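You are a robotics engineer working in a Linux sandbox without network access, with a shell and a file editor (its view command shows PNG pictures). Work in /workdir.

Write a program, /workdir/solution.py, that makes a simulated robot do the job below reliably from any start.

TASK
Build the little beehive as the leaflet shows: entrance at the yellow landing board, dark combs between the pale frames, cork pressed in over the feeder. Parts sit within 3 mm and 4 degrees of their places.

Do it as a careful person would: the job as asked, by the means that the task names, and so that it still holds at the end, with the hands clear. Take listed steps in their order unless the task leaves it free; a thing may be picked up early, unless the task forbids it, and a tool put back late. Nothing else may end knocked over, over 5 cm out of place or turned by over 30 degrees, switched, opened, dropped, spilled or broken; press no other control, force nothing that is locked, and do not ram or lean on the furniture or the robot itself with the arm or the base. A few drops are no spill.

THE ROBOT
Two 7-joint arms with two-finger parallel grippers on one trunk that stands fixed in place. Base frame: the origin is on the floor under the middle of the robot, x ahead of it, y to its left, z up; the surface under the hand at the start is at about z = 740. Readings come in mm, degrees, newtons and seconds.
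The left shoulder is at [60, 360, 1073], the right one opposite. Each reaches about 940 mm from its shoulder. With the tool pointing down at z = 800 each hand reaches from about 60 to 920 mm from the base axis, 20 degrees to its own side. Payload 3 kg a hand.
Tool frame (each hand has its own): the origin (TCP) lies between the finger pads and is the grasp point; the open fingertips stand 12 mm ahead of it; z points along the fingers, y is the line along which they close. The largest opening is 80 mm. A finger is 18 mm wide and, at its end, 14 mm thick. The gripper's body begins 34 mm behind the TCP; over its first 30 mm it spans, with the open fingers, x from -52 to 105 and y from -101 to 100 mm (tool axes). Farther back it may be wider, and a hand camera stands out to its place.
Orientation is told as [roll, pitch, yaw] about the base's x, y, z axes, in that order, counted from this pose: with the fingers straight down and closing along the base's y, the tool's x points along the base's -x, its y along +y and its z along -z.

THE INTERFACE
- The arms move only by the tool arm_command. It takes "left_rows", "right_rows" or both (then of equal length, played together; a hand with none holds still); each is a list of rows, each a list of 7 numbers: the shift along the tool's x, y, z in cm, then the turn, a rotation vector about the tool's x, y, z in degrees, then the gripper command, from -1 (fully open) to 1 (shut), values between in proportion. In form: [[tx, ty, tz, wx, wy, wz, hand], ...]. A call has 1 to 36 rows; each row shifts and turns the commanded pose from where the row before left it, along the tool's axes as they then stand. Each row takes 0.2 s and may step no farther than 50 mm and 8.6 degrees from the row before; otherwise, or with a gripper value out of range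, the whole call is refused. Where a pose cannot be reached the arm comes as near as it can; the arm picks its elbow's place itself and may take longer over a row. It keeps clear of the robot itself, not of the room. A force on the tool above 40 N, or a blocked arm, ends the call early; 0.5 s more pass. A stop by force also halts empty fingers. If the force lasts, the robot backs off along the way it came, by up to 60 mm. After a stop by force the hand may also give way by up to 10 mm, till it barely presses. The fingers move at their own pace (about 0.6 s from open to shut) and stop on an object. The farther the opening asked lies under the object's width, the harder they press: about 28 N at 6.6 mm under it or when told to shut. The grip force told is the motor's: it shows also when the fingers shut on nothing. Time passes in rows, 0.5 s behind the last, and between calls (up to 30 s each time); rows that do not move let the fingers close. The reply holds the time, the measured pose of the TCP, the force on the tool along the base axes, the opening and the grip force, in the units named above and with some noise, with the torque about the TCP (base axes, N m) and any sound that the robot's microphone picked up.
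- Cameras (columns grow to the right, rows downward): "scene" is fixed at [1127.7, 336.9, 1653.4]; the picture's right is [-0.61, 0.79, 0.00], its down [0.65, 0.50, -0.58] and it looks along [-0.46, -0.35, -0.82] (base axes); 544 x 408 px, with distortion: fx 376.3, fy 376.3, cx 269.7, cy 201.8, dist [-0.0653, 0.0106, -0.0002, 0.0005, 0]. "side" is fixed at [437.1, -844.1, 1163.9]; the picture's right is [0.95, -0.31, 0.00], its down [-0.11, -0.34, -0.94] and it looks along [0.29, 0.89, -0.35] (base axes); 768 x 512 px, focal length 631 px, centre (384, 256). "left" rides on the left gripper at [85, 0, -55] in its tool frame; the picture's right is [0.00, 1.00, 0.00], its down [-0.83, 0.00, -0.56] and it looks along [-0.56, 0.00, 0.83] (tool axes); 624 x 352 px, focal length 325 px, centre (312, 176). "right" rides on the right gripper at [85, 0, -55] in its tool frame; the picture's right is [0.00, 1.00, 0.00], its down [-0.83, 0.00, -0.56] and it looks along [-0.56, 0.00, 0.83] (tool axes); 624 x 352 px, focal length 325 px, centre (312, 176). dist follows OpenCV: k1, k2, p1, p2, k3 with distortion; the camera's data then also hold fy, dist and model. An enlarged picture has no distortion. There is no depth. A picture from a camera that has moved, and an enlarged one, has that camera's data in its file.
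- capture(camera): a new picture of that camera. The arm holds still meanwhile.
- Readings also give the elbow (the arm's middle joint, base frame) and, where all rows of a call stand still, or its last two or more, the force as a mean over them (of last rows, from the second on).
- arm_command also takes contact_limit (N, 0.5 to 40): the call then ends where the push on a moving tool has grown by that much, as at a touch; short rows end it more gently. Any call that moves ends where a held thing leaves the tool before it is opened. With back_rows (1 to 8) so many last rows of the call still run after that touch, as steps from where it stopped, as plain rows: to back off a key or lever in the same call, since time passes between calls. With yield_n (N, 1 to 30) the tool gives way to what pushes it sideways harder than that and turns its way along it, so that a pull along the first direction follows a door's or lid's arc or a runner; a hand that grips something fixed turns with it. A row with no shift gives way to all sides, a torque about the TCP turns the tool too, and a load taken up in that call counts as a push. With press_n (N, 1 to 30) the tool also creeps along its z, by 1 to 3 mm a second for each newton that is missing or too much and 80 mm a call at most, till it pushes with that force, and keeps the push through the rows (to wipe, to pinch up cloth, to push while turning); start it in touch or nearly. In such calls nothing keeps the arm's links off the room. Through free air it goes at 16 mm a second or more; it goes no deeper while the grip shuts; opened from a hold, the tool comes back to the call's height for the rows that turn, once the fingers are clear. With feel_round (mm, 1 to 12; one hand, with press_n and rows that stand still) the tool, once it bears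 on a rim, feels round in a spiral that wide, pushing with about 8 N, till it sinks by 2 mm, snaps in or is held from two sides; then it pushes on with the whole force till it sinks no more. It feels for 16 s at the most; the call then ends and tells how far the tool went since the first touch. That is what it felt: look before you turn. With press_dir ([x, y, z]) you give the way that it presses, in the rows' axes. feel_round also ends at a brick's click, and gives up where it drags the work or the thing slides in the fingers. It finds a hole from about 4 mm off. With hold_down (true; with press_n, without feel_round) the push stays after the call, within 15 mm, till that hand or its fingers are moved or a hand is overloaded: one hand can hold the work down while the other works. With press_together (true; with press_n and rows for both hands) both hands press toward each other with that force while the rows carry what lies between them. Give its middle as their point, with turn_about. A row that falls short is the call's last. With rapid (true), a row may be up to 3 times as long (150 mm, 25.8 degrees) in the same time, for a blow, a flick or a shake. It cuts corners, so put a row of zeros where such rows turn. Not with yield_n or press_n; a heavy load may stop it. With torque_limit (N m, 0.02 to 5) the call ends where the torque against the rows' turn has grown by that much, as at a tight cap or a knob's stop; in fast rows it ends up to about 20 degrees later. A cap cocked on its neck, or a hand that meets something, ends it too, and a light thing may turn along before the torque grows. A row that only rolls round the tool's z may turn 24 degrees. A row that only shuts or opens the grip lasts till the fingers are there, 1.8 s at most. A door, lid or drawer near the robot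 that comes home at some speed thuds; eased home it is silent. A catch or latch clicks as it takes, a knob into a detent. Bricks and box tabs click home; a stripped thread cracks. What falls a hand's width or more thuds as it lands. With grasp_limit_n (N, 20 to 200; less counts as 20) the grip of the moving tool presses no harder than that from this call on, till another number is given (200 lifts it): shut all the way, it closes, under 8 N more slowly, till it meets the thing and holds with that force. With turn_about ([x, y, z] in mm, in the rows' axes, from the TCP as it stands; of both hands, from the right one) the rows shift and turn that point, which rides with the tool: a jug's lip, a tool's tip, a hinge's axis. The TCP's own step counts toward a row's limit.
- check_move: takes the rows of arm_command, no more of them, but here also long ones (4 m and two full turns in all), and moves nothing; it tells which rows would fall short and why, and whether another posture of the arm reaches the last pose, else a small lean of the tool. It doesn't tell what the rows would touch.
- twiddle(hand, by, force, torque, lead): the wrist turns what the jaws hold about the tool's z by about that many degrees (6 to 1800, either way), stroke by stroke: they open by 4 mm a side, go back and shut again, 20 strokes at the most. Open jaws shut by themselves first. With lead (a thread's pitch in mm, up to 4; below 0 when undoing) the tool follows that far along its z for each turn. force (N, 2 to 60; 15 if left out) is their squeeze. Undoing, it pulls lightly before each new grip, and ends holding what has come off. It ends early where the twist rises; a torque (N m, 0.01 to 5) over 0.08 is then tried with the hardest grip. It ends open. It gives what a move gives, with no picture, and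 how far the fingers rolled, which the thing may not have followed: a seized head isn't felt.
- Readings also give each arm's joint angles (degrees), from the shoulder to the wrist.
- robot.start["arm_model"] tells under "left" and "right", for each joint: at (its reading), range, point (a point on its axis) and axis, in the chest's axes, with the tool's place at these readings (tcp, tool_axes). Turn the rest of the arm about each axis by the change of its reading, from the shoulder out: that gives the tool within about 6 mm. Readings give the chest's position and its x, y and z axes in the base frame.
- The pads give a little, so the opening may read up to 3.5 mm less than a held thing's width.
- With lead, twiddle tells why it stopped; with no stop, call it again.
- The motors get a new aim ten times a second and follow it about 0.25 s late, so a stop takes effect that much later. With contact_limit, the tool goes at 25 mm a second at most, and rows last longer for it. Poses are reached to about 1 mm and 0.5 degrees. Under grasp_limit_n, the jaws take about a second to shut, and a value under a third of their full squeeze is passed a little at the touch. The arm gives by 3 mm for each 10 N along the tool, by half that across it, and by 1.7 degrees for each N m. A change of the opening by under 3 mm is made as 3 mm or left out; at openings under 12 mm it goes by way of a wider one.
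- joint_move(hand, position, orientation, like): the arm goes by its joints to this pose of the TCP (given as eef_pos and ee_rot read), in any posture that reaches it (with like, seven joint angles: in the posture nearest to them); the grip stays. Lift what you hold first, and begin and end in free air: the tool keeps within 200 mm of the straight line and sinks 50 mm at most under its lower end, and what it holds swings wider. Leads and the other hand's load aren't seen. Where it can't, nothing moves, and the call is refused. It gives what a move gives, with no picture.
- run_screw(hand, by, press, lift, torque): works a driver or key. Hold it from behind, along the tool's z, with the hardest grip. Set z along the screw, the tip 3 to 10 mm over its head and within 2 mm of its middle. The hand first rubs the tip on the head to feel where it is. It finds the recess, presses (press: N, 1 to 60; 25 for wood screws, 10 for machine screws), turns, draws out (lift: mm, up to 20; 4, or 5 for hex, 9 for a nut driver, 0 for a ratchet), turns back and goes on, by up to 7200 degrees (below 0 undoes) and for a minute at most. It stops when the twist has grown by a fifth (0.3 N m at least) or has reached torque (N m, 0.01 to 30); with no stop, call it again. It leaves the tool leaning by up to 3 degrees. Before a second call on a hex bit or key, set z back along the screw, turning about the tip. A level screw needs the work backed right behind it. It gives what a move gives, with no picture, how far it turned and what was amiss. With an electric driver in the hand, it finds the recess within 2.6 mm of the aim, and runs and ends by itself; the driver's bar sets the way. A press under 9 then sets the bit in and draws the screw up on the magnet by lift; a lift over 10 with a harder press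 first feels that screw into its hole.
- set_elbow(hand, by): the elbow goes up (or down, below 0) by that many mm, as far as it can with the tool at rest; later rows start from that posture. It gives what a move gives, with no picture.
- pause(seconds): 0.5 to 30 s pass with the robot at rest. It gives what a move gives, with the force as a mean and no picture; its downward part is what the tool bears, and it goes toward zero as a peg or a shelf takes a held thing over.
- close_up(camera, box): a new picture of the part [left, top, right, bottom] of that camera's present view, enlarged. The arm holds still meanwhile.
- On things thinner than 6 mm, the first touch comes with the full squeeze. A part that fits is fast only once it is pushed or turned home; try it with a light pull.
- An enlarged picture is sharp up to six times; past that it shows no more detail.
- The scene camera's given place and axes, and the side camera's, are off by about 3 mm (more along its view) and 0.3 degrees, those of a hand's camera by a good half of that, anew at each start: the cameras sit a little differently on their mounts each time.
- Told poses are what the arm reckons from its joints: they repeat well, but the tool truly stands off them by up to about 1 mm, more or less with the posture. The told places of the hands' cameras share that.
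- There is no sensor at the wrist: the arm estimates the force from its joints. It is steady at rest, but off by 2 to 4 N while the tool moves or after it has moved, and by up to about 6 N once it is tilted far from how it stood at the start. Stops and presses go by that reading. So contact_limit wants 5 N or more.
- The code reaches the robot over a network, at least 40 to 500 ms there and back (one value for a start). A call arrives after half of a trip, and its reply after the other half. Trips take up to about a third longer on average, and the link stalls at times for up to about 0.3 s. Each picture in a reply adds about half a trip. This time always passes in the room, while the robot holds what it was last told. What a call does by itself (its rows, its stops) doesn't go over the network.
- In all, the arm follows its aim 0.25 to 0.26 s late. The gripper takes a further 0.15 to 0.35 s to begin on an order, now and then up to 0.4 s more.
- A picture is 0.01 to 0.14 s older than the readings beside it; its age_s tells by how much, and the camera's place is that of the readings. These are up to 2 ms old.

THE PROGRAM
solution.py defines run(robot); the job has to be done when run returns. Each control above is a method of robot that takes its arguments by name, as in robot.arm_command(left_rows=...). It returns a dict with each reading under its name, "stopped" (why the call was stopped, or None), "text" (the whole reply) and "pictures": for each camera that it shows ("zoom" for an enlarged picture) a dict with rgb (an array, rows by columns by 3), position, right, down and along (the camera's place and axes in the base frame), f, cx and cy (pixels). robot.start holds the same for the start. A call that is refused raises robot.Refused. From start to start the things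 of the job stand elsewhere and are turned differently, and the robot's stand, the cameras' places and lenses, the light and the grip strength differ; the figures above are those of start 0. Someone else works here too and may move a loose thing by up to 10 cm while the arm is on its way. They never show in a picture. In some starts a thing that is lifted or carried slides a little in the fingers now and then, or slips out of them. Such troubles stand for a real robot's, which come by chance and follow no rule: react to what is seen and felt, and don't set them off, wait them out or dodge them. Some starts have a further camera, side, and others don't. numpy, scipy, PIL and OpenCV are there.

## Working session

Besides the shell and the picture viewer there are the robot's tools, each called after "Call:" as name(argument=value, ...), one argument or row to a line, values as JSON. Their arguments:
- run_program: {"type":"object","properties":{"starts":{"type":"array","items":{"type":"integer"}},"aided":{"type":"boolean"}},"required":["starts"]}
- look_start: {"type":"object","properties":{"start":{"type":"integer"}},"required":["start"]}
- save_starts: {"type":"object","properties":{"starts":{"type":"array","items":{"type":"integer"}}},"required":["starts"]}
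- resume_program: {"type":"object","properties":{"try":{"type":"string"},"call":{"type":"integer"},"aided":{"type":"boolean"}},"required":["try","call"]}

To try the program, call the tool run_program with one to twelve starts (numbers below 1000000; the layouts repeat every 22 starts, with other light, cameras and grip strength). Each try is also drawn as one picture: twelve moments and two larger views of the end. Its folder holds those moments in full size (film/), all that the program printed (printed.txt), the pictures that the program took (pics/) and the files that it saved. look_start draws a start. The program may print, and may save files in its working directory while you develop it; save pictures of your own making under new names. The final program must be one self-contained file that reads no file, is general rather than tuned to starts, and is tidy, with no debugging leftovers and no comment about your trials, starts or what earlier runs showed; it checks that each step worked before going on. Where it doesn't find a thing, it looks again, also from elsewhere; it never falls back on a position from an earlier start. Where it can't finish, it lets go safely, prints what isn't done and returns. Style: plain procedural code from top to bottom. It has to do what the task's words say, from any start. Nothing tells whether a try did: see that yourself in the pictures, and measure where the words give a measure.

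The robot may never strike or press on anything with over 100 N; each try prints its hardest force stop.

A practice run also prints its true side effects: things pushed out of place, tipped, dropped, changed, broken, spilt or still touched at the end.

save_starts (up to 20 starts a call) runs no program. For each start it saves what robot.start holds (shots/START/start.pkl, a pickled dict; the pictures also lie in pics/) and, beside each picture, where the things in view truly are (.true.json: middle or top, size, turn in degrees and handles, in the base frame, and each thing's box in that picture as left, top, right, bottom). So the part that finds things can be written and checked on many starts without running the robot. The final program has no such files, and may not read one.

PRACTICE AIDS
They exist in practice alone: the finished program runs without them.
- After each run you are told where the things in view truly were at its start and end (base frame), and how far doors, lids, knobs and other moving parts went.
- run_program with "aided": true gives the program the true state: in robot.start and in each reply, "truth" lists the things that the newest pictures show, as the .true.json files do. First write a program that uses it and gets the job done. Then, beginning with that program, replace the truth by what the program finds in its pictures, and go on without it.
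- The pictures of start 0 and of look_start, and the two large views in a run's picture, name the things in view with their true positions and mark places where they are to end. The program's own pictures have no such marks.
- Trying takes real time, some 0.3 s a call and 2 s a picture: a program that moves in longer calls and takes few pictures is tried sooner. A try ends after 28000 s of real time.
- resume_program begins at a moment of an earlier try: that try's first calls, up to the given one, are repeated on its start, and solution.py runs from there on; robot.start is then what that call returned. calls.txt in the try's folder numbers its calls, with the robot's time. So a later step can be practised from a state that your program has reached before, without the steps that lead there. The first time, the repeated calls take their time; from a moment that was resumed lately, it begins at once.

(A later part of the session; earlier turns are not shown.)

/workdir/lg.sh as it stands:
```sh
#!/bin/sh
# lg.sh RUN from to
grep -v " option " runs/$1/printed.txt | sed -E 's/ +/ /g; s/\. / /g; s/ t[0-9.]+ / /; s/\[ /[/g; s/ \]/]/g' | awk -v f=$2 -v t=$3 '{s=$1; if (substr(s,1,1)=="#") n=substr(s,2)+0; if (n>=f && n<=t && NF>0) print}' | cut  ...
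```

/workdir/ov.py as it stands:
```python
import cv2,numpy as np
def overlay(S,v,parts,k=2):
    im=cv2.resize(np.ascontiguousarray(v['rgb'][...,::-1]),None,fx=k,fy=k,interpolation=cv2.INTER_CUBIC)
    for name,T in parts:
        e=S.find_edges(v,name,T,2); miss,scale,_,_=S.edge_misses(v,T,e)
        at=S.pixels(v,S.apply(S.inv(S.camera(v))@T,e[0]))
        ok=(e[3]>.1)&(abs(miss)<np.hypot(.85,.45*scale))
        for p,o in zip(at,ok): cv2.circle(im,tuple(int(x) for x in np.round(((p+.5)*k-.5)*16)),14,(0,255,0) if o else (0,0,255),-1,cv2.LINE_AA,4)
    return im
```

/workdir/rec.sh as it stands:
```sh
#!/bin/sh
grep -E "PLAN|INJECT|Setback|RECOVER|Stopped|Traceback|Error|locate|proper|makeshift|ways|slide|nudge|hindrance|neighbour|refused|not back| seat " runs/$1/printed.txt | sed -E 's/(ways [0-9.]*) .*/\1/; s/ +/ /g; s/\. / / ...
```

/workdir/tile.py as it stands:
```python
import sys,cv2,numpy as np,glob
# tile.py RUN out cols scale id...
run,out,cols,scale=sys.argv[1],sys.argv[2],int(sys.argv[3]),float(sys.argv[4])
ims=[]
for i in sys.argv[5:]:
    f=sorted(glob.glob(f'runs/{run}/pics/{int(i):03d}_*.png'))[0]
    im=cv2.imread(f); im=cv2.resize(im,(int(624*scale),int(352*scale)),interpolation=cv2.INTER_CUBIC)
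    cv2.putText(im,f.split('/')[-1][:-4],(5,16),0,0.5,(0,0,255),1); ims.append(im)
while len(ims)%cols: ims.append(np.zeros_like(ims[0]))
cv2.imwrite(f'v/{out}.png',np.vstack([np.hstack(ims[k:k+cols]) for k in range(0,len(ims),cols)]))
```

```bash
cd /workdir && sh lg.sh 049_start92 40 135 170; for s in 92 89 93 94; do echo == $s; sh rec.sh 049_start$s; done
```

```text
 #40 l n20 [653.9 14.2 1021.8 0 3 59.9] err [-0.6 -0.1 0.5 -0 0 0.1] F [-0.5 -0.7 -0.8] w 50.0 
 #42 l n16 [557.8 39.8 1049.4 -0.1 -11.1 -0.3] err [-0.7 0.5 0.1 0.2 -0.1 0.3] F [1 -1.9 0.2] w 50.0 
 #44 l n17 [658.8 67.2 1022.8 -0.1 3 -70.1] err [-0.1 0.6 -0.5 0.1 0 0.1] F [0.9 -1.9 0.5] w 50.0 
 #46 l n17 [752.7 111.2 1049 0.1 -10.9 -140] err [-0.2 -0.8 0.4 -0.1 0.1 0] F [0.1 0 1.1] w 50.0 
#47 confirm floor [667.4 20.8 739.9 0 0 -100.2] 0.84 [664.9 20.6 740 0 0 -100.2]
#47 calibrate left floor [667.5 20.5 740 0 0 -100] [-0.62 0.58 -0.48 -0.11 -0.03 -0.29] [0.86 0.82 0.87 0.85]
 #48 l n25 [470.2 520 1130.1 -0.1 0.1 -0.1] err [-0.2 0 -0.1 0.1 0.1 0.1] F [1.7 -0.7 1.7] w 50.0 
 #49 r n24 [693.4 19.8 1021.3 0 3.2 139.8] err [0.2 0.3 1.1 -0 0.2 0.2] F [-1 -0.4 -1.7] w 80.0 
 #51 r n17 [632.4 -65.2 1049.3 0 -11 69.8] err [0.1 0.4 0 0 0 0.2] F [-0.8 0.4 -2.1] w 80.0 
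 #53 r n24 [656 64.9 1021.9 -0 3 -59.9] err [0.1 0.1 0.5 0 0 -0.1] F [-0.7 -0.1 -1.9] w 80.0 
 #55 r n16 [559.3 39.3 1049 -0 -10.9 -0.1] err [0.4 0.1 0.3 0 0.1 0.1] F [0.9 -1.1 -1.4] w 80.0 
#56 confirm floor [667.7 19.8 739.8 0 -0 -100.3] 0.80 [667.5 20.5 740 0 0 -100]
#56 calibrate right floor [666.4 20.2 740 -0 0 -100.3] [-0.08 0.15 -1.34 0.12 0.08 0.11] [0.86 0.84 0.9 0.81]
#56 STEP long wall 2
 #57 r n13 [365.4 -120.1 1146 0.1 -34.7 24.8] err [0.2 0.1 -0.2 0 0.3 0.2] F [-0.6 -0.4 -3.7] w 80.0 
#57 grasp long wall 2 3.69 [0 3.5 -20 180 0 180]
 #58 l n19 [806 309.4 979.5 -0.6 -0.1 96.1] err [-0.2 -0.2 0.5 -0.1 -0 -0.1] F [-0.6 1.9 0.6] w 32.0 
#59 confirm long wall 2 [812.3 308.3 855 -0.5 0 96.3] 0.93 [810.9 309.9 855 0 0 96]
 #60 l n7 [809.3 308.6 885.5 -0.6 -0.1 96] err [-0.6 -0.8 -0.5 0.1 -0.1 0.3] F [0.2 -0.1 0.3] w 32.0 
#61 confirm long wall 2 [812.4 308.1 855.1 -0.2 -0 96.2] 0.86 [812.3 308.3 855 0 0 96.3]
 #62 l n8 [809.6 308.3 834.8 0 -0.2 96] err [-0.5 -0.7 0.2 0 -0.2 0.2] F [0.9 0.3 4.2] w 32.0 
 #63 l n1 [809.5 308.4 834.9 -0 -0.2 96.1] err [-0.6 -0.7 0.1 0 -0.2 0.1] F [0.8 0.2 4.1] w 15.8 
 #64 l n4 [809.4 308.6 862.8 0 -0.2 96] err [-0.8 -0.6 0.2 0 -0.2 0.2] F [-0.6 -0.3 -1.6] w 15.8 
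 #65 l n7 [809.1 308.3 967.5 -0 -0.2 96.1] err [-0.6 -0.3 12.5 0 -0.2 0.1] F [-1.2 -0.6 -0.8] w 0.0 stopped in row 5 (left hand): the held thing left the tool; the comman
Setback: the long wall 2 slipped out of the fingers
#65 RECOVER long wall 2
 #66 l n2 [808.7 308.2 979.8 -0 -0.2 96.1] err [0.1 0.4 0.2 0 -0 -0] F [-0.2 0.1 0.1] w 0.0 
 #67 r n16 [469 -520.4 1130.1 -0.1 0.1 -0.1] err [1 -0.4 -0.1 0.1 0.1 0.1] F [-0.5 0.9 -1.6] w 80.0 
 #68 l n35 [804.7 382 1084.8 0.1 -2.9 -130.3] err [-0.3 0.1 -0.6 -0.1 0.1 0.3] F [2.1 0 0.8] w 80.0 
 #70 l n18 [776.8 325.9 1100.1 -0 11.2 -49.9] err [-0.4 -0.3 -1 0 0.2 -0.1] F [2.8 2.3 1.5] w 80.0 
 #72 l n20 [694.1 227.8 1068.6 0 -10.9 34.9] err [-0.2 -0.1 -1.1 0 0.1 0.1] F [1.4 -1 1.1] w 80.0 
#73 neighbour long wall 1 [864.1 314.2 855.2 -0.5 -0 96.4] 0.83 False
#73 neighbour entrance wall [709 297 855 0.3 0.1 -83.9] 0.92 False
#73 neighbour vent wall [760.7 302.7 855.1 0.2 0 -83.7] 0.74 False
#73 locate long wall 2 [812.5 307.8 855.2 -0.4 -0.1 96.1] 0.81 
#73 proper 33.04 [0 3.5 -20 180 0 180] [0 0 0 0 0 0.] 16.00 0.00
 #74 l n1 [694.3 228 1090.9 -0.1 -11 34.9] err [-0.4 -0 -0.8 0.1 -0 0.1] F [-0.4 0.1 -0.1] w 31.8 
 #75 l n0 [808.7 307.2 1090.2 -0.1 -0.2 95.8] err [0.1 0 -0.2 -0.3 -0.1 0.3] F [-0.8 0.7 1.2] w 31.8 
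#75 joints [18.5 44.3 -26.9 53.6 18.2 85.5 93] [19.03 44.07 -27.61 54.2 18.73 85.04 92.94]
#76 reach every row is in reach
 #77 l n6 [808.9 307.8 1009.6 -0.2 -0.2 95.8] err [-0.4 -0.2 0.4 -0.2 -0.1 0.3] F [2.5 -0.9 1.3] w 31.8 
 #78 l n10 [809 307.4 895.2 -0.4 -0.2 96.1] err [-0 -0.3 -0 0 -0.1 -0] F [0.6 -0.9 2.7] w 31.8 
 #79 l n8 [809.2 307.9 867.2 -0.4 -0.2 96.1] err [-0.5 -0.3 -0 0 -0.1 -0] F [-1.4 -0.8 3.2] w 31.8 
 #80 l n12 [809.5 307.6 835.2 -0.4 -0.2 96.1] err [-0.4 -0.6 -0.1 0 -0.1 -0] F [1 -1.3 3] w 31.8 
 #81 l n1 [809.4 307.5 835.4 -0.3 -0.2 96.1] err [-0.3 -0.5 -0.3 -0.1 -0.1 -0] F [0.4 -1.2 3.3] w 15.8 
 #82 l n4 [808.9 307.9 863 -0.3 -0.2 96.1] err [-0.7 -0.3 0.1 -0.1 -0.1 -0] F [1.8 1.4 -2] w 15.8 
 #83 l n11 [809 307.7 1020 -0.4 -0.2 96.2] err [-0.5 -0.3 0 0 -0.1 -0.1] F [-0.1 -1.1 -2.6] w 15.8 
 #84 r n1 [469 -520.2 1130 -0.1 0.1 -0.1] err [0.7 -0.1 0 0.1 0.1 0.1] F [0.6 -0.5 -2.2] w 80.0 
 #85 r n0 [365.4 -120.4 1146 0 -34.9 25.1] err [0.3 -0.1 -0.3 -0.1 0.1 -0.1] F [-1.4 0.9 -2.8] w 80.0 
#85 joints [28.4 -50.2 12 162.2 2.4 33.1 12.2] [28.61 -50.1 11.76 162.22 1.88 33.05 12.72]
 #86 r n2 [365.6 -120.4 1146 0.1 -34.9 25.1] err [0.1 -0.2 -0.2 -0.2 0.1 -0.1] F [-1.3 1.2 -2.9] w 80.0 
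 #87 l n31 [604.8 31.2 989.7 0.1 0 -100] err [-0.2 -0.1 0.3 -0.1 -0 -0.3] F [-0.1 -2.2 0.9] w 15.8 
#89 hive right [666 20.5 739.9 -0 0.1 -100.4] 0.90
#89 measure long wall 2 [-1.71 -0.15 0.48 0.01 0.08 -0] 0.81 each [0.87 0.74 0.95 0.9] [667.5 20.5 739.9 0 0 -100.2]
 #90 l n2 [606.3 30.1 964.4 0.1 0 -100] err [0.5 0.5 0 -0.1 0 -0.2] F [-1.1 1 0.3] w 15.8 
#92 hive right [666 20.5 739.9 0 0.1 -100.4] 0.88
#92 measure long wall 2 [-1.54 -0.2 0.13 0.02 0.17 -0] 0.78 each [0.9 0.75 0.95 0.9] [667.3 20.6 740 0 0 -100.2]
 #93 l n6 [571.8 35 952 24.7 1.7 -100.2] err [-0.2 0.3 0.4 0.3 -0.1 -0.1] F [1.2 -0.1 -1.5] w 15.8 
 #94 l n36 [605.3 30 937.8 0 -0.4 -100.3] err [0.3 0.1 0.3 -0 -0.3 0.1] F [0.8 -1.7 0.9] w 15.8 
 #95 l n3 [605.5 29.8 936.1 0 -0.4 -100.3] err [0 0.2 -0.3 -0 -0.3 0.1] F [0.7 -1.6 1.1] w 15.8 
#97 hive right [665.1 20 739.8 -0 0.1 -100.5] 0.92
#97 measure long wall 2 [-1.68 -0.2 0.35 0.01 0.2 0.01] 0.82 each [0.93 0.75 0.96 0.91] [666.5 19.8 740 0 0 -100.3]
#97 entered [-0.85 0.51 91.47 0.01 -0.22 -0.03]
 #98 l n20 [605.2 29.9 845.1 0 -0.3 -100.3] err [0.1 -0.1 -0.7 -0 -0.2 0.1] F [-0.3 -2.9 3.1] w 15.8 
#98 down [-0.83 0.19 0.47 0.01 -0.12 -0.03]
 #99 l n1 [605.1 29.9 844 0 -0.3 -100.3] err [0.1 -0.2 0.4 -0 -0.2 0.1] F [-0.9 -2.8 2.1] w 27.8 
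 #100 l n4 [605.1 29.9 875 0 -0.3 -100.3] err [0 -0.2 -0.6 -0 -0.2 0.1] F [1.2 -2.2 -1] w 27.8 
 #101 l n8 [605.7 30.1 1009.9 0 -0.3 -100.3] err [0.3 0.3 0.1 -0 -0.2 0.1] F [1.2 -1.6 -1] w 27.8 
#103 hive right [665.4 20 739.8 -0 0 -100.4] 0.87
#103 measure long wall 2 [-0.03 -0.83 0.75 0.96 0.23 0.23] 0.91 each [0.9 0.99 0.92 0.87] [666.8 20 740 0 0 -100.4]
#103 seat long wall 2 1.48
#103 STEP long wall 1
#103 grasp long wall 1 10.10 [0 3.5 -20 180 0 -0]
 #104 l n15 [849.7 314 979.7 0.4 0.2 -83.8] err [-0.2 0.1 0.3 0.1 0.2 0.2] F [0.1 -1.4 1.4] w 31.8 
#105 confirm long wall 1 [863.8 313.6 855 -0 0 96.4] 0.84 [864.1 314.2 855 0 0 96.4]
 #106 l n7 [860.4 312.3 884.6 -0.1 0.2 -83.3] err [-0.9 0 0.4 0.2 0.2 -0.3] F [-0.7 1 1.3] w 31.8 
#107 confirm long wall 1 [863.9 312.8 855.1 -0.2 0 96.3] 0.93 [863.8 313.6 855 0 0 96.4]
 #108 l n8 [860 311.8 835.3 -0.1 0.3 -83.3] err [-0.5 -0.5 -0.3 0.1 0.3 -0.4] F [0.4 -0.7 1.6] w 31.8 
 #109 l n1 [859.9 312.2 835.4 -0.2 -0.2 -83.7] err [-0.1 -0.6 -0.4 0.2 -0.2 -0] F [-0.6 -1.2 2.4] w 15.8 
 #110 l n4 [860.8 312.1 863.3 -0.1 -0.1 -83.7] err [-0.3 0.3 -0.3 0.1 -0.1 -0] F [-0.1 -0.5 -1.5] w 15.8 
 #111 l n7 [848.2 312.6 980.4 -0.2 -0.1 -83.7] err [-0.5 -0.3 -0.4 0.2 -0.1 -0] F [0.5 -0.3 -0.5] w 15.8 
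 #112 l n14 [728.3 8.1 990.3 0.1 -0.1 -100.5] err [-0.6 0.1 -0.3 -0.1 -0.1 0.1] F [1.2 -0.8 0.1] w 15.8 
#114 hive right [665.3 19.9 739.9 -0 0 -100.5] 0.84
#114 measure long wall 1 [0.35 0.31 -0.19 -0.01 -0.21 0.27] 0.70 each [0.89 0.66 0.96 0.85] [666.6 19.5 739.9 0 0 -100.4]
 #115 l n2 [728.3 7.7 965.4 0.1 -0.1 -100.5] err [0 0 -0.3 -0.1 0.1 -0.2] F [1 0 -0.7] w 15.8 
#117 hive right [665.4 19.8 739.8 -0 0 -100.5] 0.88
#117 measure long wall 1 [0.5 0.19 -0.4 -0.03 -0.07 0.2] 0.71 each [0.87 0.66 0.95 0.88] [666.6 19.5 739.8 0 0 -100.4]
 #118 l n6 [695 14.8 949.2 25 -1.9 -100.7] err [0.4 0.1 0.6 -0 -0 0.1] F [1.9 -1.6 -0.8] w 15.8 
 #119 l n3 [694 14.7 950 25 -1.9 -100.7] err [0.3 -0.3 -0 -0 -0 0.1] F [1.7 -0.6 -1.4] w 15.8 
 #120 l n36 [727.2 8 938.5 0.2 0.1 -100.6] err [-0 -0.3 0.2 -0.2 0.2 0] F [0.1 -2.3 1.2] w 15.8 
 #121 l n3 [727.7 8 936.2 0 0.1 -100.5] err [0.2 0 0.2 -0 0.2 -0.1] F [0.5 -2.5 2.2] w 15.8 
#123 hive right [665.9 20.1 739.7 -0 0 -100.5] 0.89
#123 measure long wall 1 [0.11 0.2 -0.12 -0.02 -0.03 0.31] 0.76 each [0.89 0.71 0.96 0.89] [667.2 19.8 739.9 0 0 -100.4]
#123 entered [-0.48 1.04 91.19 -0.01 -0.11 0.25]
 #124 l n20 [727.8 8.4 845.5 0 0 -100.5] err [0.6 0 -0.3 -0 0.1 -0.1] F [2.7 -2.3 3.1] w 15.8 
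#124 down [-0.05 1.03 0.49 -0.01 -0.01 0.25]
 #125 l n1 [727.8 8.4 845.4 0 0 -100.5] err [0.6 0 -0.2 -0 0.1 -0.1] F [2.2 -2.3 3.5] w 27.8 
 #126 l n3 [727.5 8.5 874.8 0 0 -100.5] err [0.6 -0.3 0.4 -0 0.1 -0.1] F [1 1 0.7] w 27.8 
 #127 l n8 [728.1 8.1 1010.5 0 0 -100.5] err [0.3 0.4 -0.5 -0 0.1 -0.1] F [-0.1 0.6 -1.1] w 27.8 
#129 hive right [665.5 20.1 739.8 -0 0 -100.6] 0.92
#129 measure long wall 1 [0.27 -0.49 0.27 0.08 -0.03 0.08] 0.86 each [0.95 0.81 0.88 0.91] [666.3 20.2 739.8 0 0 -100.4]
#129 seat long wall 1 0.46
#129 STEP entrance wall
 #130 r n11 [500.3 -267.4 1146.1 -0.2 -34.8 60.1] err [-0 0 -0.3 0.1 0.2 -0.1] F [-1.7 0.4 -3.3] w 80.0 
#130 grasp entrance wall 11.00 [0 0 -18 180 0 180.]
 #131 l n13 [708.5 297.2 980 0.2 0.2 -84] err [0.4 0.1 0 0.1 0.1 0.1] F [-0.6 -3 0.6] w 24.8 
#132 confirm entrance wall [709.1 296.8 855 -0.3 0 -83.8] 0.99 [709 297 855 0 0 -83.9]
 #133 l n7 [709 297 887 -0.3 -0 -83.7] err [0.3 -0.2 -0 0 -0 -0.1] F [-0.8 -0.2 1.1] w 24.8 
#134 confirm entrance wall [709.2 296.5 855 0 -0 -83.7] 0.94 [709.1 296.8 855 0 0 -83.8]
 #135 l n8 [708.8 296.5 837.2 0.1 0 -83.7] err [0 -0.4 -0.2 -0.1 -0 0] F [0.1 0 1.7] w 24.8 
== 92
Setback: the long wall 2 slipped out of the fingers
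#65 RECOVER long wall 2
#73 neighbour long wall 1 [864.1 314.2 855.2 -0.5 -0 96.4] 0.83 False
#73 neighbour entrance wall [709 297 855 0.3 0.1 -83.9] 0.92 False
#73 neighbour vent wall [760.7 302.7 855.1 0.2 0 -83.7] 0.74 False
#73 locate long wall 2 [812.5 307.8 855.2 -0.4 -0.1 96.1] 0.81 
#73 proper 33.04 [ 0 3.5 -20 180 0 180 ] [0 0 0 0 0 0.] 16.00 0.00
Setback: the comb 1 did not go between the walls
== 89
== 93
Setback: there is no way to the cover
#318 RECOVER cover
#326 locate cover [760.4 539.2 741.4 -0.1 0.1 -89.1] 0.91 
#326 proper 2.56 [ 0 0 25.5 180 0 -90 ] [0 0 0 0 0 0.] 16.00 0.00
== 94
Setback: there is no way to the cover
#316 RECOVER cover
#324 locate cover [701.8 563.4 740.1 -0.3 -0.1 -89.7] 0.92 
#324 proper 2.03 [ 0 0 25.5 180 0 -90 ] [0 0 0 0 0 0.] 16.00 0.00
Setback: the cover slipped out of the fingers
#341 locate cover [702.2 562.8 740.4 0 0.1 -90 ] 0.92 
#341 proper 2.19 [ 0 0 25.5 180 0 180 ] [0 0 0 0 0 0.] 16.00 0.00
Setback: the roof slipped out of the fingers
#415 RECOVER roof
#423 locate roof [ 862.9 -288.2 739.1 0 0 -92.1] 0.95 
#423 proper 34.73 [ 0 0 78 180 0 -0.] [ 0 0 0 10 0 0.] 19.00 25.00
Setback: the roof slipped out of the fingers
#435 RECOVER roof
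#443 locate roof [ 866.9 -255.6 739.4 -0.1 -0.1 70.8] 0.93 
#443 proper 38.84 [ 0 0 78 180 0 180.] [ 0 0 0 10 0 0.] 19.00 25.00
```

```bash
cd /workdir && sed -n 25,62p runs/048_start92/calls.txt | tr '\n' ';'; echo; sh lg.sh 049_start93 303 319 190; echo; sh lg.sh 049_start94 303 317 190; echo; grep -n "comb 1" runs/049_start92/printed.txt | head -30 | cut -c1-150
cat > solution.py <<'E'
def run(robot):
    s = robot.start
    print(s["time"], s.get("left_eef_pos"), s.get("left_ee_rot"), s.get("left_gripper_width"))
    r = robot.capture(camera="scene")
    for t in r.get("truth", []):
        print(t)
E
```

```text
25 97.5 s arm_command;26 100.2 s arm_command;27 106.6 s arm_command;28 109.6 s arm_command;29 111.0 s arm_command;30 112.5 s arm_command;31 120.8 s arm_command;32 121.3 s capture;33 124.7 s arm_command;34 125.2 s capture;35 131.0 s arm_command;36 133.3 s arm_command;37 139.3 s arm_command;38 140.9 s arm_command;39 143.4 s arm_command;40 148.4 s arm_command;41 148.9 s capture;42 153.4 s arm_command;43 153.9 s capture;44 158.6 s arm_command;45 159.1 s capture;46 163.8 s arm_command;47 164.2 s capture;48 194.1 s arm_command;49 199.8 s arm_command;50 200.3 s capture;51 205.0 s arm_command;52 205.5 s capture;53 211.8 s arm_command;54 212.3 s capture;55 216.8 s arm_command;56 217.3 s capture;57 222.8 s arm_command;58 228.0 s arm_command;59 228.4 s capture;60 231.5 s arm_command;61 232.0 s capture;62 235.8 s arm_command;
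 #303 l n16 [761.5 540 980.5 0.1 0 -90.2] err [-0 0.3 -0.5 -0.1 -0 0.2] F [-0.2 -1.7 0.6] w 42.2 
#304 confirm cover [760.6 539 740 -0 -0 -89.1] 0.62 [761.2 540 740 0 0 -90]
 #305 l n9 [760.5 538.9 815.8 0 -0.1 -89.2] err [-0.1 -0.1 -0.3 -0 -0.1 0.1] F [0 -0.2 0.3] w 42.2 
#306 confirm cover [760.8 538.8 740 -0 -0 -89.1] 0.29 [760.6 539 740 0 0 -89.1]
#306 grasp cover 138.50 [0 0 25.5 180 0 180]
 #307 l n9 [760.3 539 980.8 -0.1 -0.1 -89.2] err [0 -0.3 -0.8 0.1 -0.1 0.1] F [0.7 -1.1 -1.2] w 42.2 
#308 confirm cover [760.6 539 740 -0 -0 -89.1] 0.77 [760.6 539 740 0 0 -89.1]
 #309 l n9 [761.2 539 816 0 -0.1 -89.2] err [0 0.6 -0.5 -0 -0.1 0.1] F [0.7 -0.9 0.8] w 42.2 
#310 confirm cover [760.7 539 740.1 -0 -0 -89.1] 0.29 [760.6 539 740 0 0 -89.1]
#310 grasp cover 138.50 [0 0 25.5 180 0 180]
 #311 l n9 [761.2 539 980.4 -0.1 -0.1 -89.2] err [0 0.6 -0.4 0.1 -0.1 0.1] F [0.7 -0.5 -0.6] w 42.2 
#312 confirm cover [760.5 538.8 740 -0 -0 -89.1] 0.72 [760.6 539 740 0 0 -89.1]
 #313 l n9 [760.7 539.4 816.1 0 -0.1 -89.2] err [0.6 0.2 -0.6 -0 -0.1 0.1] F [1.4 -1 1] w 42.2 
#314 confirm cover [760.9 538.9 740 -0 -0 -89.1] 0.27 [760.5 538.8 740 0 0 -89.1]
#314 grasp cover 138.50 [0 0 25.5 180 0 180]
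 #315 l n9 [760.8 539 980.7 -0.1 -0.1 -89.2] err [0.2 0.3 -0.7 0.1 -0.1 0.1] F [0.4 -0.4 -2.8] w 42.2 
#316 confirm cover [760.6 539 740 -0 -0 -89.1] 0.66 [760.5 538.8 740 0 0 -89.1]
 #317 l n9 [760.8 539.6 816.2 0 -0.1 -89.2] err [0.6 0.2 -0.7 -0 -0.1 0.1] F [-0.6 -0.3 0.8] w 42.2 
#318 confirm cover [760.8 538.9 740 -0 -0 -89.1] 0.32 [760.6 539 740 0 0 -89.1]
Setback: there is no way to the cover
#318 RECOVER cover
 #319 l n13 [760.5 538.9 979.9 -0.1 -0.1 -89.2] err [-0.1 -0.1 0.1 0.1 -0.1 0.1] F [0.4 -0.4 -1.5] w 42.2 

 #303 l n16 [761.4 559.3 979.8 -0.1 -0.2 -90.2] err [-0.3 0.4 0.2 0.1 -0.2 0] F [1 0.3 1.9] w 42.1 
#304 confirm cover [761 559.8 740 -0 -0 -90] 0.62 [761 559.6 740 0 0 -90.2]
 #305 l n9 [761.3 559.5 815.4 0.1 0.1 -90.2] err [-0.3 0.3 0.1 -0.1 0.1 0.2] F [2.5 0 1.9] w 42.1 
#306 confirm cover [753.5 563.5 740 0 -0 -89.5] 0.17 [761 559.8 740 0 0 -90]
#306 grasp cover 138.50 [0 0 25.5 180 0 180]
 #307 l n9 [761.8 559.2 980.2 0.1 0.1 -90.2] err [-0.6 0.8 -0.2 -0.1 0.1 0.2] F [0.3 -0.6 1.1] w 42.1 
#308 confirm cover [758.4 563.8 740 -0 0 -89.9] 0.16 [761 559.8 740 0 0 -90]
#308 find cover [702 563.6 740 -0 -0 -89.7] 0.76
#308 grasp cover 166.05 [0 0 25.5 180 0 180]
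 #309 l n8 [702.2 563.7 979.6 -0 -0.2 -89.7] err [0.1 0.2 0.4 -0 -0.2 -0] F [1.9 -0.6 1.2] w 42.1 
#310 confirm cover [701.9 563.6 740 -0 -0 -89.6] 0.74 [702 563.6 740 0 0 -89.7]
 #311 l n9 [701.8 563.8 815.7 -0 -0.2 -89.7] err [0.2 -0.1 -0.2 -0 -0.2 0.1] F [1.8 0.2 1.6] w 42.1 
#312 confirm cover [701.8 563.1 739.9 0 -0 -89.7] 0.25 [701.9 563.6 740 0 0 -89.6]
#312 grasp cover 166.13 [0 0 25.5 180 0 180]
 #313 l n9 [702.2 563 979.5 -0.2 0.1 -89.6] err [-0.6 0.3 0.5 0.2 0.1 -0] F [1.7 -0.9 -0.4] w 42.1 
#314 confirm cover [701.7 563.6 740 -0 0 -89.7] 0.80 [701.9 563.6 740 0 0 -89.6]
 #315 l n9 [702.3 563.1 815.3 -0.2 0.1 -89.6] err [-0.5 0.6 0.2 0.2 0.1 -0.1] F [1.9 -0.5 0.8] w 42.1 
#316 confirm cover [701.8 563.2 739.9 0 0 -89.7] 0.13 [701.7 563.6 740 0 0 -89.7]
Setback: there is no way to the cover
#316 RECOVER cover
 #317 l n13 [702 563.6 979.3 -0.2 0.1 -89.6] err [-0 0.3 0.7 0.2 0.1 -0.1] F [1 -0.5 1.2] w 42.1 

6:#5 find comb 1 [ 618.8 -209.6  838.9    0.6   -0.  -177.9] 0.76
254:#212 STEP comb 1
255:#212 grasp comb 1 12.16 [  0.   0.   3. 180.   0.  -0.]
257:#214 confirm comb 1 [ 617.5 -208.3  839.    -0.    -0.  -177.7] 0.91 [ 618.8 -209.6  839.     0.     0.  -177.9]
259:#216 confirm comb 1 [ 617.5 -208.4  839.1    0.1    0.  -177.7] 0.94 [ 617.5 -208.3  839.     0.     0.  -177.7]
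266:#223 measure comb 1 [ 0.53 -0.26  0.77  0.13  0.38 -0.19] 0.78 each [0.94 0.88 0.92 0.93] [ 666.9   20.5  739.9   -0.    -0.  -100.4]
269:#226 measure comb 1 [ 1.1  -0.2   1.07  0.12  0.47 -0.16] 0.79 each [0.95 0.77 0.91 0.94] [ 666.7   20.5  739.9    0.    -0.  -100.4]
272:#229 measure comb 1 [ 0.93 -0.36  0.97  0.01  0.04 -0.05] 0.80 each [0.96 0.68 0.95 0.94] [ 666.8   20.   739.9   -0.     0.  -100.3]
279:#236 measure comb 1 [ 1.86 -0.43 -5.43  0.03  3.43 -0.1 ] 0.85 each [0.95 0.72 0.85 0.94] [ 667.3   20.2  739.9   -0.    -0.  -100.3]
281:Setback: the comb 1 did not go between the walls
285:#240 measure comb 1 [ 1.11 -0.33 -5.44  0.08  3.3  -0.08] 0.91 each [0.97 0.89 0.91 0.92] [ 666.9   20.5  739.9   -0.    -0.  -100.4]
288:#243 measure comb 1 [ 1.49 -0.31 -4.92  0.06  3.36 -0.16] 0.92 each [0.96 0.9  0.9  0.92] [ 666.9   20.4  739.9   -0.    -0.  -100.4]
291:#246 measure comb 1 [ 1.71 -0.35 -5.62  0.07  3.32 -0.18] 0.90 each [0.96 0.86 0.97 0.92] [ 666.9   20.3  739.9   -0.    -0.  -100.4]
298:#253 measure comb 1 [ 1.6  -0.3  -4.93  0.05  3.21 -0.11] 0.87 each [0.97 0.8  0.96 0.92] [ 667.1   20.4  739.9   -0.     0.  -100.3]
304:#258 measure comb 1 [-0.72  0.32  0.9   0.64 -0.    0.38] 0.94 each [0.95 0.94 0.91 0.94] [ 666.9   20.8  739.9   -0.    -0.  -100.4]
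305:#258 seat comb 1 1.18
```

Call:
resume_program(
  try="048_start92",
  call=38,
  aided=true,
)

```text
start 92: the program ran to its end; ended at 142 s after 1 calls; force stops 0; side effects: none; picture: runs/050_start92/film.png
truly, at the start (base frame, mm): hive floor middle [856.0, 38.0, 802.0], turned -78.0 degrees; long wall middle [808.0, 306.0, 802.0], turned 96.0 degrees; long wall middle [860.0, 312.0, 802.0], turned 96.0 degrees; entrance wall middle [709.0, 296.0, 802.0], turned -84.0 degrees; vent wall middle [760.0, 301.0, 802.0], turned -84.0 degrees; foundation frame middle [624.0, -359.0, 794.0], turned 2.0 degrees; comb frame middle [617.0, -209.0, 794.0], turned 2.0 degrees; comb frame middle [615.0, -159.0, 794.0], turned 2.0 degrees; foundation frame middle [622.0, -309.0, 794.0], turned 2.0 degrees; frame feeder middle [619.0, -259.0, 794.0], turned 2.0 degrees; inner cover middle [638.0, 12.0, 757.0], turned -96.0 degrees; hive roof middle [853.0, -288.0, 780.0], turned -96.0 degrees; cork middle [632.0, 223.0, 752.0], turned -94.0 degrees; slotted stand middle [619.0, -259.0, 754.0], turned 2.0 degrees; slotted stand middle [786.0, 304.0, 754.0], turned -84.0 degrees
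truly, at the end (base frame, mm): hive floor middle [669.0, 38.0, 802.0], turned -100.0 degrees; long wall middle [808.0, 306.0, 802.0], turned 96.0 degrees; long wall middle [860.0, 312.0, 802.0], turned 96.0 degrees; entrance wall middle [709.0, 296.0, 802.0], turned -84.0 degrees; vent wall middle [760.0, 301.0, 802.0], turned -84.0 degrees; foundation frame middle [624.0, -359.0, 794.0], turned 2.0 degrees; comb frame middle [617.0, -209.0, 794.0], turned 2.0 degrees; comb frame middle [615.0, -159.0, 794.0], turned 2.0 degrees; foundation frame middle [622.0, -309.0, 794.0], turned 2.0 degrees; frame feeder middle [619.0, -259.0, 794.0], turned 2.0 degrees; inner cover middle [761.0, 559.0, 757.0], turned -90.0 degrees; hive roof middle [853.0, -288.0, 780.0], turned -96.0 degrees; cork middle [632.0, 223.0, 752.0], turned -94.0 degrees; slotted stand middle [786.0, 304.0, 754.0], turned -84.0 degrees; slotted stand middle [619.0, -259.0, 754.0], turned 2.0 degrees
140.9 [617.8, 124.7, 852.6] [0.2, -0.2, -10.0] 50.0
{'name': 'hive floor', 'centre': [669.0, 38.0, 802.0], 'size': [252.0, 154.0, 125.0], 'yaw': -100.0, 'tilt': 0, 'foot_top_z': [740.0, 865.0]}
{'name': 'long wall', 'centre': [808.0, 306.0, 802.0], 'size': [177.0, 16.0, 105.0], 'yaw': 96.0, 'tilt': 0, 'foot_top_z': [750.0, 855.0]}
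{'name': 'long wall', 'centre': [860.0, 312.0, 802.0], 'size': [177.0, 16.0, 105.0], 'yaw': 96.0, 'tilt': 0, 'foot_top_z': [750.0, 855.0]}
{'name': 'entrance wall', 'centre': [709.0, 296.0, 802.0], 'size': [117.0, 9.0, 105.0], 'yaw': -84.0, 'tilt': 0, 'foot_top_z': [750.0, 855.0]}
{'name': 'vent wall', 'centre': [760.0, 301.0, 802.0], 'size': [117.0, 9.0, 105.0], 'yaw': -84.0, 'tilt': 0, 'foot_top_z': [750.0, 855.0]}
{'name': 'foundation frame', 'centre': [624.0, -359.0, 794.0], 'size': [121.0, 16.0, 89.0], 'yaw': 2.0, 'tilt': 0, 'foot_top_z': [750.0, 839.0]}
{'name': 'comb frame', 'centre': [617.0, -209.0, 794.0], 'size': [121.0, 16.0, 89.0], 'yaw': 2.0, 'tilt': 0, 'foot_top_z': [750.0, 839.0]}
{'name': 'comb frame', 'centre': [615.0, -159.0, 794.0], 'size': [121.0, 16.0, 89.0], 'yaw': 2.0, 'tilt': 0, 'foot_top_z': [750.0, 839.0]}
{'name': 'foundation frame', 'centre': [622.0, -309.0, 794.0], 'size': [121.0, 16.0, 89.0], 'yaw': 2.0, 'tilt': 0, 'foot_top_z': [750.0, 839.0]}
{'name': 'frame feeder', 'centre': [619.0, -259.0, 794.0], 'size': [121.0, 24.0, 89.0], 'yaw': 2.0, 'tilt': 0, 'foot_top_z': [750.0, 839.0]}
{'name': 'inner cover', 'centre': [761.0, 559.0, 757.0], 'size': [214.0, 154.0, 34.0], 'yaw': -90.0, 'tilt': 0, 'foot_top_z': [740.0, 774.0]}
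{'name': 'hive roof', 'centre': [853.0, -288.0, 780.0], 'size': [248.0, 190.0, 81.0], 'yaw': -96.0, 'tilt': 0, 'foot_top_z': [740.0, 821.0]}
{'name': 'cork', 'centre': [632.0, 223.0, 752.0], 'size': [30.0, 30.0, 25.0], 'yaw': -94.0, 'tilt': 0, 'foot_top_z': [740.0, 765.0]}
{'name': 'slotted stand', 'centre': [786.0, 304.0, 754.0], 'size': [110.0, 200.0, 28.0], 'yaw': -84.0, 'tilt': 0, 'foot_top_z': [740.0, 768.0]}
{'name': 'slotted stand', 'centre': [619.0, -259.0, 754.0], 'size': [80.0, 244.0, 28.0], 'yaw': 2.0, 'tilt': 0, 'foot_top_z': [740.0, 768.0]}
```

```bash
cd /workdir && ls runs/049_start93/pics | grep png | tr '\n' ' ' | tail -c 900; echo; grep -c . runs/049_start93/calls.txt; grep -E "capture|close_up" runs/049_start93/calls.txt | awk '{printf "%s ", $1}'
```

```text
t.png 266_zoom.png 268_right.png 269_zoom.png 271_right.png 272_zoom.png 278_right.png 279_zoom.png 283_right.png 284_zoom.png 286_right.png 288_right.png 295_right.png 296_zoom.png 298_right.png 299_zoom.png 301_right.png 302_zoom.png 306_right.png 307_zoom.png 312_right.png 313_zoom.png 315_right.png 317_right.png 323_right.png 324_zoom.png 326_right.png 327_zoom.png 330_right.png 331_zoom.png 335_right.png 336_zoom.png 340_right.png 341_zoom.png 344_left.png 347_left.png 349_left.png 351_left.png 353_left.png 355_left.png 357_left.png 359_left.png 363_left.png 366_left.png 368_left.png 382_left.png 383_zoom.png 385_left.png 386_zoom.png 392_left.png 393_zoom.png 395_left.png 397_left.png 403_left.png 404_zoom.png 405_left.png 407_left.png 408_zoom.png 409_left.png 428_left.png 432_right.png 434_right.png 440_right.png 441_zoom.png 443_right.png 444_zoom.png 452_right.png 453_zoom.png 
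410
3 5 8 10 12 14 16 18 20 22 32 34 41 43 45 47 50 52 54 56 59 61 67 68 70 71 75 76 81 82 86 88 94 95 97 98 102 103 108 109 112 114 120 121 123 124 129 130 135 136 138 140 146 147 149 150 154 155 160 161 166 168 174 175 177 178 180 181 184 185 189 190 192 194 200 201 203 204 206 207 213 214 218 219 221 223 229 230 232 233 235 236 241 242 246 247 249 251 257 258 260 261 263 264 268 269 273 274 276 278 284 285 287 288 290 291 295 296 300 301 304 306 308 310 312 314 316 318 322 324 326 339 340 342 343 349 350 352 354 360 361 362 364 365 366 384 387 389 395 396 398 399 407 408 
```

Call:
resume_program(
  try="048_start92",
  call=39,
  aided=true,
)

```text
start 92: the program ran to its end; ended at 144 s after 1 calls; force stops 0; side effects: none; picture: runs/051_start92/film.png
truly, at the start (base frame, mm): hive floor middle [856.0, 38.0, 802.0], turned -78.0 degrees; long wall middle [808.0, 306.0, 802.0], turned 96.0 degrees; long wall middle [860.0, 312.0, 802.0], turned 96.0 degrees; entrance wall middle [709.0, 296.0, 802.0], turned -84.0 degrees; vent wall middle [760.0, 301.0, 802.0], turned -84.0 degrees; foundation frame middle [624.0, -359.0, 794.0], turned 2.0 degrees; comb frame middle [617.0, -209.0, 794.0], turned 2.0 degrees; comb frame middle [615.0, -159.0, 794.0], turned 2.0 degrees; foundation frame middle [622.0, -309.0, 794.0], turned 2.0 degrees; frame feeder middle [619.0, -259.0, 794.0], turned 2.0 degrees; inner cover middle [638.0, 12.0, 757.0], turned -96.0 degrees; hive roof middle [853.0, -288.0, 780.0], turned -96.0 degrees; cork middle [632.0, 223.0, 752.0], turned -94.0 degrees; slotted stand middle [619.0, -259.0, 754.0], turned 2.0 degrees; slotted stand middle [786.0, 304.0, 754.0], turned -84.0 degrees
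truly, at the end (base frame, mm): hive floor middle [750.0, 51.0, 802.0], turned -101.0 degrees; long wall middle [808.0, 306.0, 802.0], turned 96.0 degrees; long wall middle [860.0, 312.0, 802.0], turned 96.0 degrees; entrance wall middle [709.0, 296.0, 802.0], turned -84.0 degrees; vent wall middle [760.0, 301.0, 802.0], turned -84.0 degrees; foundation frame middle [624.0, -359.0, 794.0], turned 2.0 degrees; comb frame middle [617.0, -209.0, 794.0], turned 2.0 degrees; comb frame middle [615.0, -159.0, 794.0], turned 2.0 degrees; foundation frame middle [622.0, -309.0, 794.0], turned 2.0 degrees; frame feeder middle [619.0, -259.0, 794.0], turned 2.0 degrees; inner cover middle [761.0, 559.0, 757.0], turned -90.0 degrees; hive roof middle [853.0, -288.0, 780.0], turned -96.0 degrees; cork middle [632.0, 223.0, 752.0], turned -94.0 degrees; slotted stand middle [786.0, 304.0, 754.0], turned -84.0 degrees; slotted stand middle [619.0, -259.0, 754.0], turned 2.0 degrees
143.4 [617.4, 124.9, 902.2] [0.2, -0.2, -10.0] 50.0
{'name': 'hive floor', 'centre': [749.0, 51.0, 803.0], 'size': [252.0, 154.0, 125.0], 'yaw': -101.0, 'tilt': 0, 'foot_top_z': [740.0, 865.0]}
{'name': 'long wall', 'centre': [808.0, 306.0, 802.0], 'size': [177.0, 16.0, 105.0], 'yaw': 96.0, 'tilt': 0, 'foot_top_z': [750.0, 855.0]}
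{'name': 'long wall', 'centre': [860.0, 312.0, 802.0], 'size': [177.0, 16.0, 105.0], 'yaw': 96.0, 'tilt': 0, 'foot_top_z': [750.0, 855.0]}
{'name': 'entrance wall', 'centre': [709.0, 296.0, 802.0], 'size': [117.0, 9.0, 105.0], 'yaw': -84.0, 'tilt': 0, 'foot_top_z': [750.0, 855.0]}
{'name': 'vent wall', 'centre': [760.0, 301.0, 802.0], 'size': [117.0, 9.0, 105.0], 'yaw': -84.0, 'tilt': 0, 'foot_top_z': [750.0, 855.0]}
{'name': 'foundation frame', 'centre': [624.0, -359.0, 794.0], 'size': [121.0, 16.0, 89.0], 'yaw': 2.0, 'tilt': 0, 'foot_top_z': [750.0, 839.0]}
{'name': 'comb frame', 'centre': [617.0, -209.0, 794.0], 'size': [121.0, 16.0, 89.0], 'yaw': 2.0, 'tilt': 0, 'foot_top_z': [750.0, 839.0]}
{'name': 'comb frame', 'centre': [615.0, -159.0, 794.0], 'size': [121.0, 16.0, 89.0], 'yaw': 2.0, 'tilt': 0, 'foot_top_z': [750.0, 839.0]}
{'name': 'foundation frame', 'centre': [622.0, -309.0, 794.0], 'size': [121.0, 16.0, 89.0], 'yaw': 2.0, 'tilt': 0, 'foot_top_z': [750.0, 839.0]}
{'name': 'frame feeder', 'centre': [619.0, -259.0, 794.0], 'size': [121.0, 24.0, 89.0], 'yaw': 2.0, 'tilt': 0, 'foot_top_z': [750.0, 839.0]}
{'name': 'inner cover', 'centre': [761.0, 559.0, 757.0], 'size': [214.0, 154.0, 34.0], 'yaw': -90.0, 'tilt': 0, 'foot_top_z': [740.0, 774.0]}
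{'name': 'hive roof', 'centre': [853.0, -288.0, 780.0], 'size': [248.0, 190.0, 81.0], 'yaw': -96.0, 'tilt': 0, 'foot_top_z': [740.0, 821.0]}
{'name': 'cork', 'centre': [632.0, 223.0, 752.0], 'size': [30.0, 30.0, 25.0], 'yaw': -94.0, 'tilt': 0, 'foot_top_z': [740.0, 765.0]}
{'name': 'slotted stand', 'centre': [786.0, 304.0, 754.0], 'size': [110.0, 200.0, 28.0], 'yaw': -84.0, 'tilt': 0, 'foot_top_z': [740.0, 768.0]}
{'name': 'slotted stand', 'centre': [619.0, -259.0, 754.0], 'size': [80.0, 244.0, 28.0], 'yaw': 2.0, 'tilt': 0, 'foot_top_z': [740.0, 768.0]}
```

Call:
resume_program(
  try="048_start92",
  call=40,
  aided=true,
)

```text
start 92: the program ran to its end; ended at 149 s after 1 calls; force stops 0; side effects: none; picture: runs/052_start92/film.png
truly, at the start (base frame, mm): hive floor middle [856.0, 38.0, 802.0], turned -78.0 degrees; long wall middle [808.0, 306.0, 802.0], turned 96.0 degrees; long wall middle [860.0, 312.0, 802.0], turned 96.0 degrees; entrance wall middle [709.0, 296.0, 802.0], turned -84.0 degrees; vent wall middle [760.0, 301.0, 802.0], turned -84.0 degrees; foundation frame middle [624.0, -359.0, 794.0], turned 2.0 degrees; comb frame middle [617.0, -209.0, 794.0], turned 2.0 degrees; comb frame middle [615.0, -159.0, 794.0], turned 2.0 degrees; foundation frame middle [622.0, -309.0, 794.0], turned 2.0 degrees; frame feeder middle [619.0, -259.0, 794.0], turned 2.0 degrees; inner cover middle [638.0, 12.0, 757.0], turned -96.0 degrees; hive roof middle [853.0, -288.0, 780.0], turned -96.0 degrees; cork middle [632.0, 223.0, 752.0], turned -94.0 degrees; slotted stand middle [619.0, -259.0, 754.0], turned 2.0 degrees; slotted stand middle [786.0, 304.0, 754.0], turned -84.0 degrees
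truly, at the end (base frame, mm): hive floor middle [750.0, 51.0, 802.0], turned -101.0 degrees; long wall middle [808.0, 306.0, 802.0], turned 96.0 degrees; long wall middle [860.0, 312.0, 802.0], turned 96.0 degrees; entrance wall middle [709.0, 296.0, 802.0], turned -84.0 degrees; vent wall middle [760.0, 301.0, 802.0], turned -84.0 degrees; foundation frame middle [624.0, -359.0, 794.0], turned 2.0 degrees; comb frame middle [617.0, -209.0, 794.0], turned 2.0 degrees; comb frame middle [615.0, -159.0, 794.0], turned 2.0 degrees; foundation frame middle [622.0, -309.0, 794.0], turned 2.0 degrees; frame feeder middle [619.0, -259.0, 794.0], turned 2.0 degrees; inner cover middle [761.0, 559.0, 757.0], turned -90.0 degrees; hive roof middle [853.0, -288.0, 780.0], turned -96.0 degrees; cork middle [632.0, 223.0, 752.0], turned -94.0 degrees; slotted stand middle [619.0, -259.0, 754.0], turned 2.0 degrees; slotted stand middle [786.0, 304.0, 754.0], turned -84.0 degrees
148.4 [653.5, 13.4, 1022.7] [-0.1, 3.0, 59.8] 50.0
{'name': 'hive floor', 'centre': [750.0, 51.0, 802.0], 'size': [252.0, 154.0, 125.0], 'yaw': -101.0, 'tilt': 0, 'foot_top_z': [740.0, 865.0]}
{'name': 'long wall', 'centre': [808.0, 306.0, 802.0], 'size': [177.0, 16.0, 105.0], 'yaw': 96.0, 'tilt': 0, 'foot_top_z': [750.0, 855.0]}
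{'name': 'long wall', 'centre': [860.0, 312.0, 802.0], 'size': [177.0, 16.0, 105.0], 'yaw': 96.0, 'tilt': 0, 'foot_top_z': [750.0, 855.0]}
{'name': 'entrance wall', 'centre': [709.0, 296.0, 802.0], 'size': [117.0, 9.0, 105.0], 'yaw': -84.0, 'tilt': 0, 'foot_top_z': [750.0, 855.0]}
{'name': 'vent wall', 'centre': [760.0, 301.0, 802.0], 'size': [117.0, 9.0, 105.0], 'yaw': -84.0, 'tilt': 0, 'foot_top_z': [750.0, 855.0]}
{'name': 'foundation frame', 'centre': [624.0, -359.0, 794.0], 'size': [121.0, 16.0, 89.0], 'yaw': 2.0, 'tilt': 0, 'foot_top_z': [750.0, 839.0]}
{'name': 'comb frame', 'centre': [617.0, -209.0, 794.0], 'size': [121.0, 16.0, 89.0], 'yaw': 2.0, 'tilt': 0, 'foot_top_z': [750.0, 839.0]}
{'name': 'comb frame', 'centre': [615.0, -159.0, 794.0], 'size': [121.0, 16.0, 89.0], 'yaw': 2.0, 'tilt': 0, 'foot_top_z': [750.0, 839.0]}
{'name': 'foundation frame', 'centre': [622.0, -309.0, 794.0], 'size': [121.0, 16.0, 89.0], 'yaw': 2.0, 'tilt': 0, 'foot_top_z': [750.0, 839.0]}
{'name': 'frame feeder', 'centre': [619.0, -259.0, 794.0], 'size': [121.0, 24.0, 89.0], 'yaw': 2.0, 'tilt': 0, 'foot_top_z': [750.0, 839.0]}
{'name': 'inner cover', 'centre': [761.0, 559.0, 757.0], 'size': [214.0, 154.0, 34.0], 'yaw': -90.0, 'tilt': 0, 'foot_top_z': [740.0, 774.0]}
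{'name': 'hive roof', 'centre': [853.0, -288.0, 780.0], 'size': [248.0, 190.0, 81.0], 'yaw': -96.0, 'tilt': 0, 'foot_top_z': [740.0, 821.0]}
{'name': 'cork', 'centre': [632.0, 223.0, 752.0], 'size': [30.0, 30.0, 25.0], 'yaw': -94.0, 'tilt': 0, 'foot_top_z': [740.0, 765.0]}
{'name': 'slotted stand', 'centre': [619.0, -259.0, 754.0], 'size': [80.0, 244.0, 28.0], 'yaw': 2.0, 'tilt': 0, 'foot_top_z': [740.0, 768.0]}
{'name': 'slotted stand', 'centre': [786.0, 304.0, 754.0], 'size': [110.0, 200.0, 28.0], 'yaw': -84.0, 'tilt': 0, 'foot_top_z': [740.0, 768.0]}
```

```bash
cd /workdir && python3 tile.py 049_start93 t 2 1.0 344 347 349 351; cat replay.py
```

```text
"""replay.py RUN [until] [show=call,call..] [cur]: replays the run's own solution.py (or the current one) on the recorded replies."""
import sys,pickle,glob,cv2,numpy as np,importlib.util,json
run=sys.argv[1]; until=int(sys.argv[2]) if len(sys.argv)>2 else 10**6
show=set(map(int,sys.argv[3].split(','))) if len(sys.argv)>3 else set()
spec=importlib.util.spec_from_file_location('S','solution.py' if 'cur' in sys.argv else f'runs/{run}/solution.py'); S=importlib.util.module_from_spec(spec); spec.loader.exec_module(S)
from ov import overlay
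start,log=pickle.load(open(f'runs/{run}/replies.pkl','rb'))
start['pictures']={f.split('_')[-1][:-4]:{'rgb':cv2.imread(f)[...,::-1]} for f in glob.glob(f'runs/{run}/pics/000_*.png')}
pics=[f for f in sorted(glob.glob(f'runs/{run}/pics/*.png'),key=lambda f:int(f.split('/')[-1].split('_')[0])) if not f.split('/')[-1].startswith('000')]
class End(BaseException): pass
class R:
    class Refused(Exception): pass
    def __init__(s): s.start=start; s.k=0; s.p=0; s.replay=True
    def __getattr__(s,name):
        def call(**kw):
            if s.k>=min(len(log),until): raise End()
            n,r=log[s.k]; s.k+=1
            if n!=name: print('DIVERGED',s.k,n,name); raise End()
            if 'refused' in r: raise s.Refused(r['refused'])
            for p in r.get('pictures',{}).values(): p['rgb']=cv2.imread(pics[s.p])[...,::-1]; s.p+=1
            return r
        return call
VIEWS=[]
vo=S.view_of
def view_of(p,side):
    v=vo(p,side); v['rgb']=p['rgb']; VIEWS.append(v); del VIEWS[:-6]; return v
S.view_of=view_of
def hook(tag,args):
    c=S.CALLS[0]
    if c in show and tag in('measure','confirm','locate'):
        name=args[0]
        if tag=='measure': ims=[overlay(S,v,[(name,S.places[name]),('floor',S.places['floor'])]) for v in VIEWS[-2:]]
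        elif tag=='locate': ims=[overlay(S,v,[(name,args[1])]) for v in args[3]]
        else: ims=[overlay(S,VIEWS[-1],[(name,args[1])])]
        cv2.imwrite(f'v/r{c}.png',np.vstack(ims))
S.HOOK[0]=hook
if __name__=='__main__':
    try: S.run(R())
    except End: pass
```

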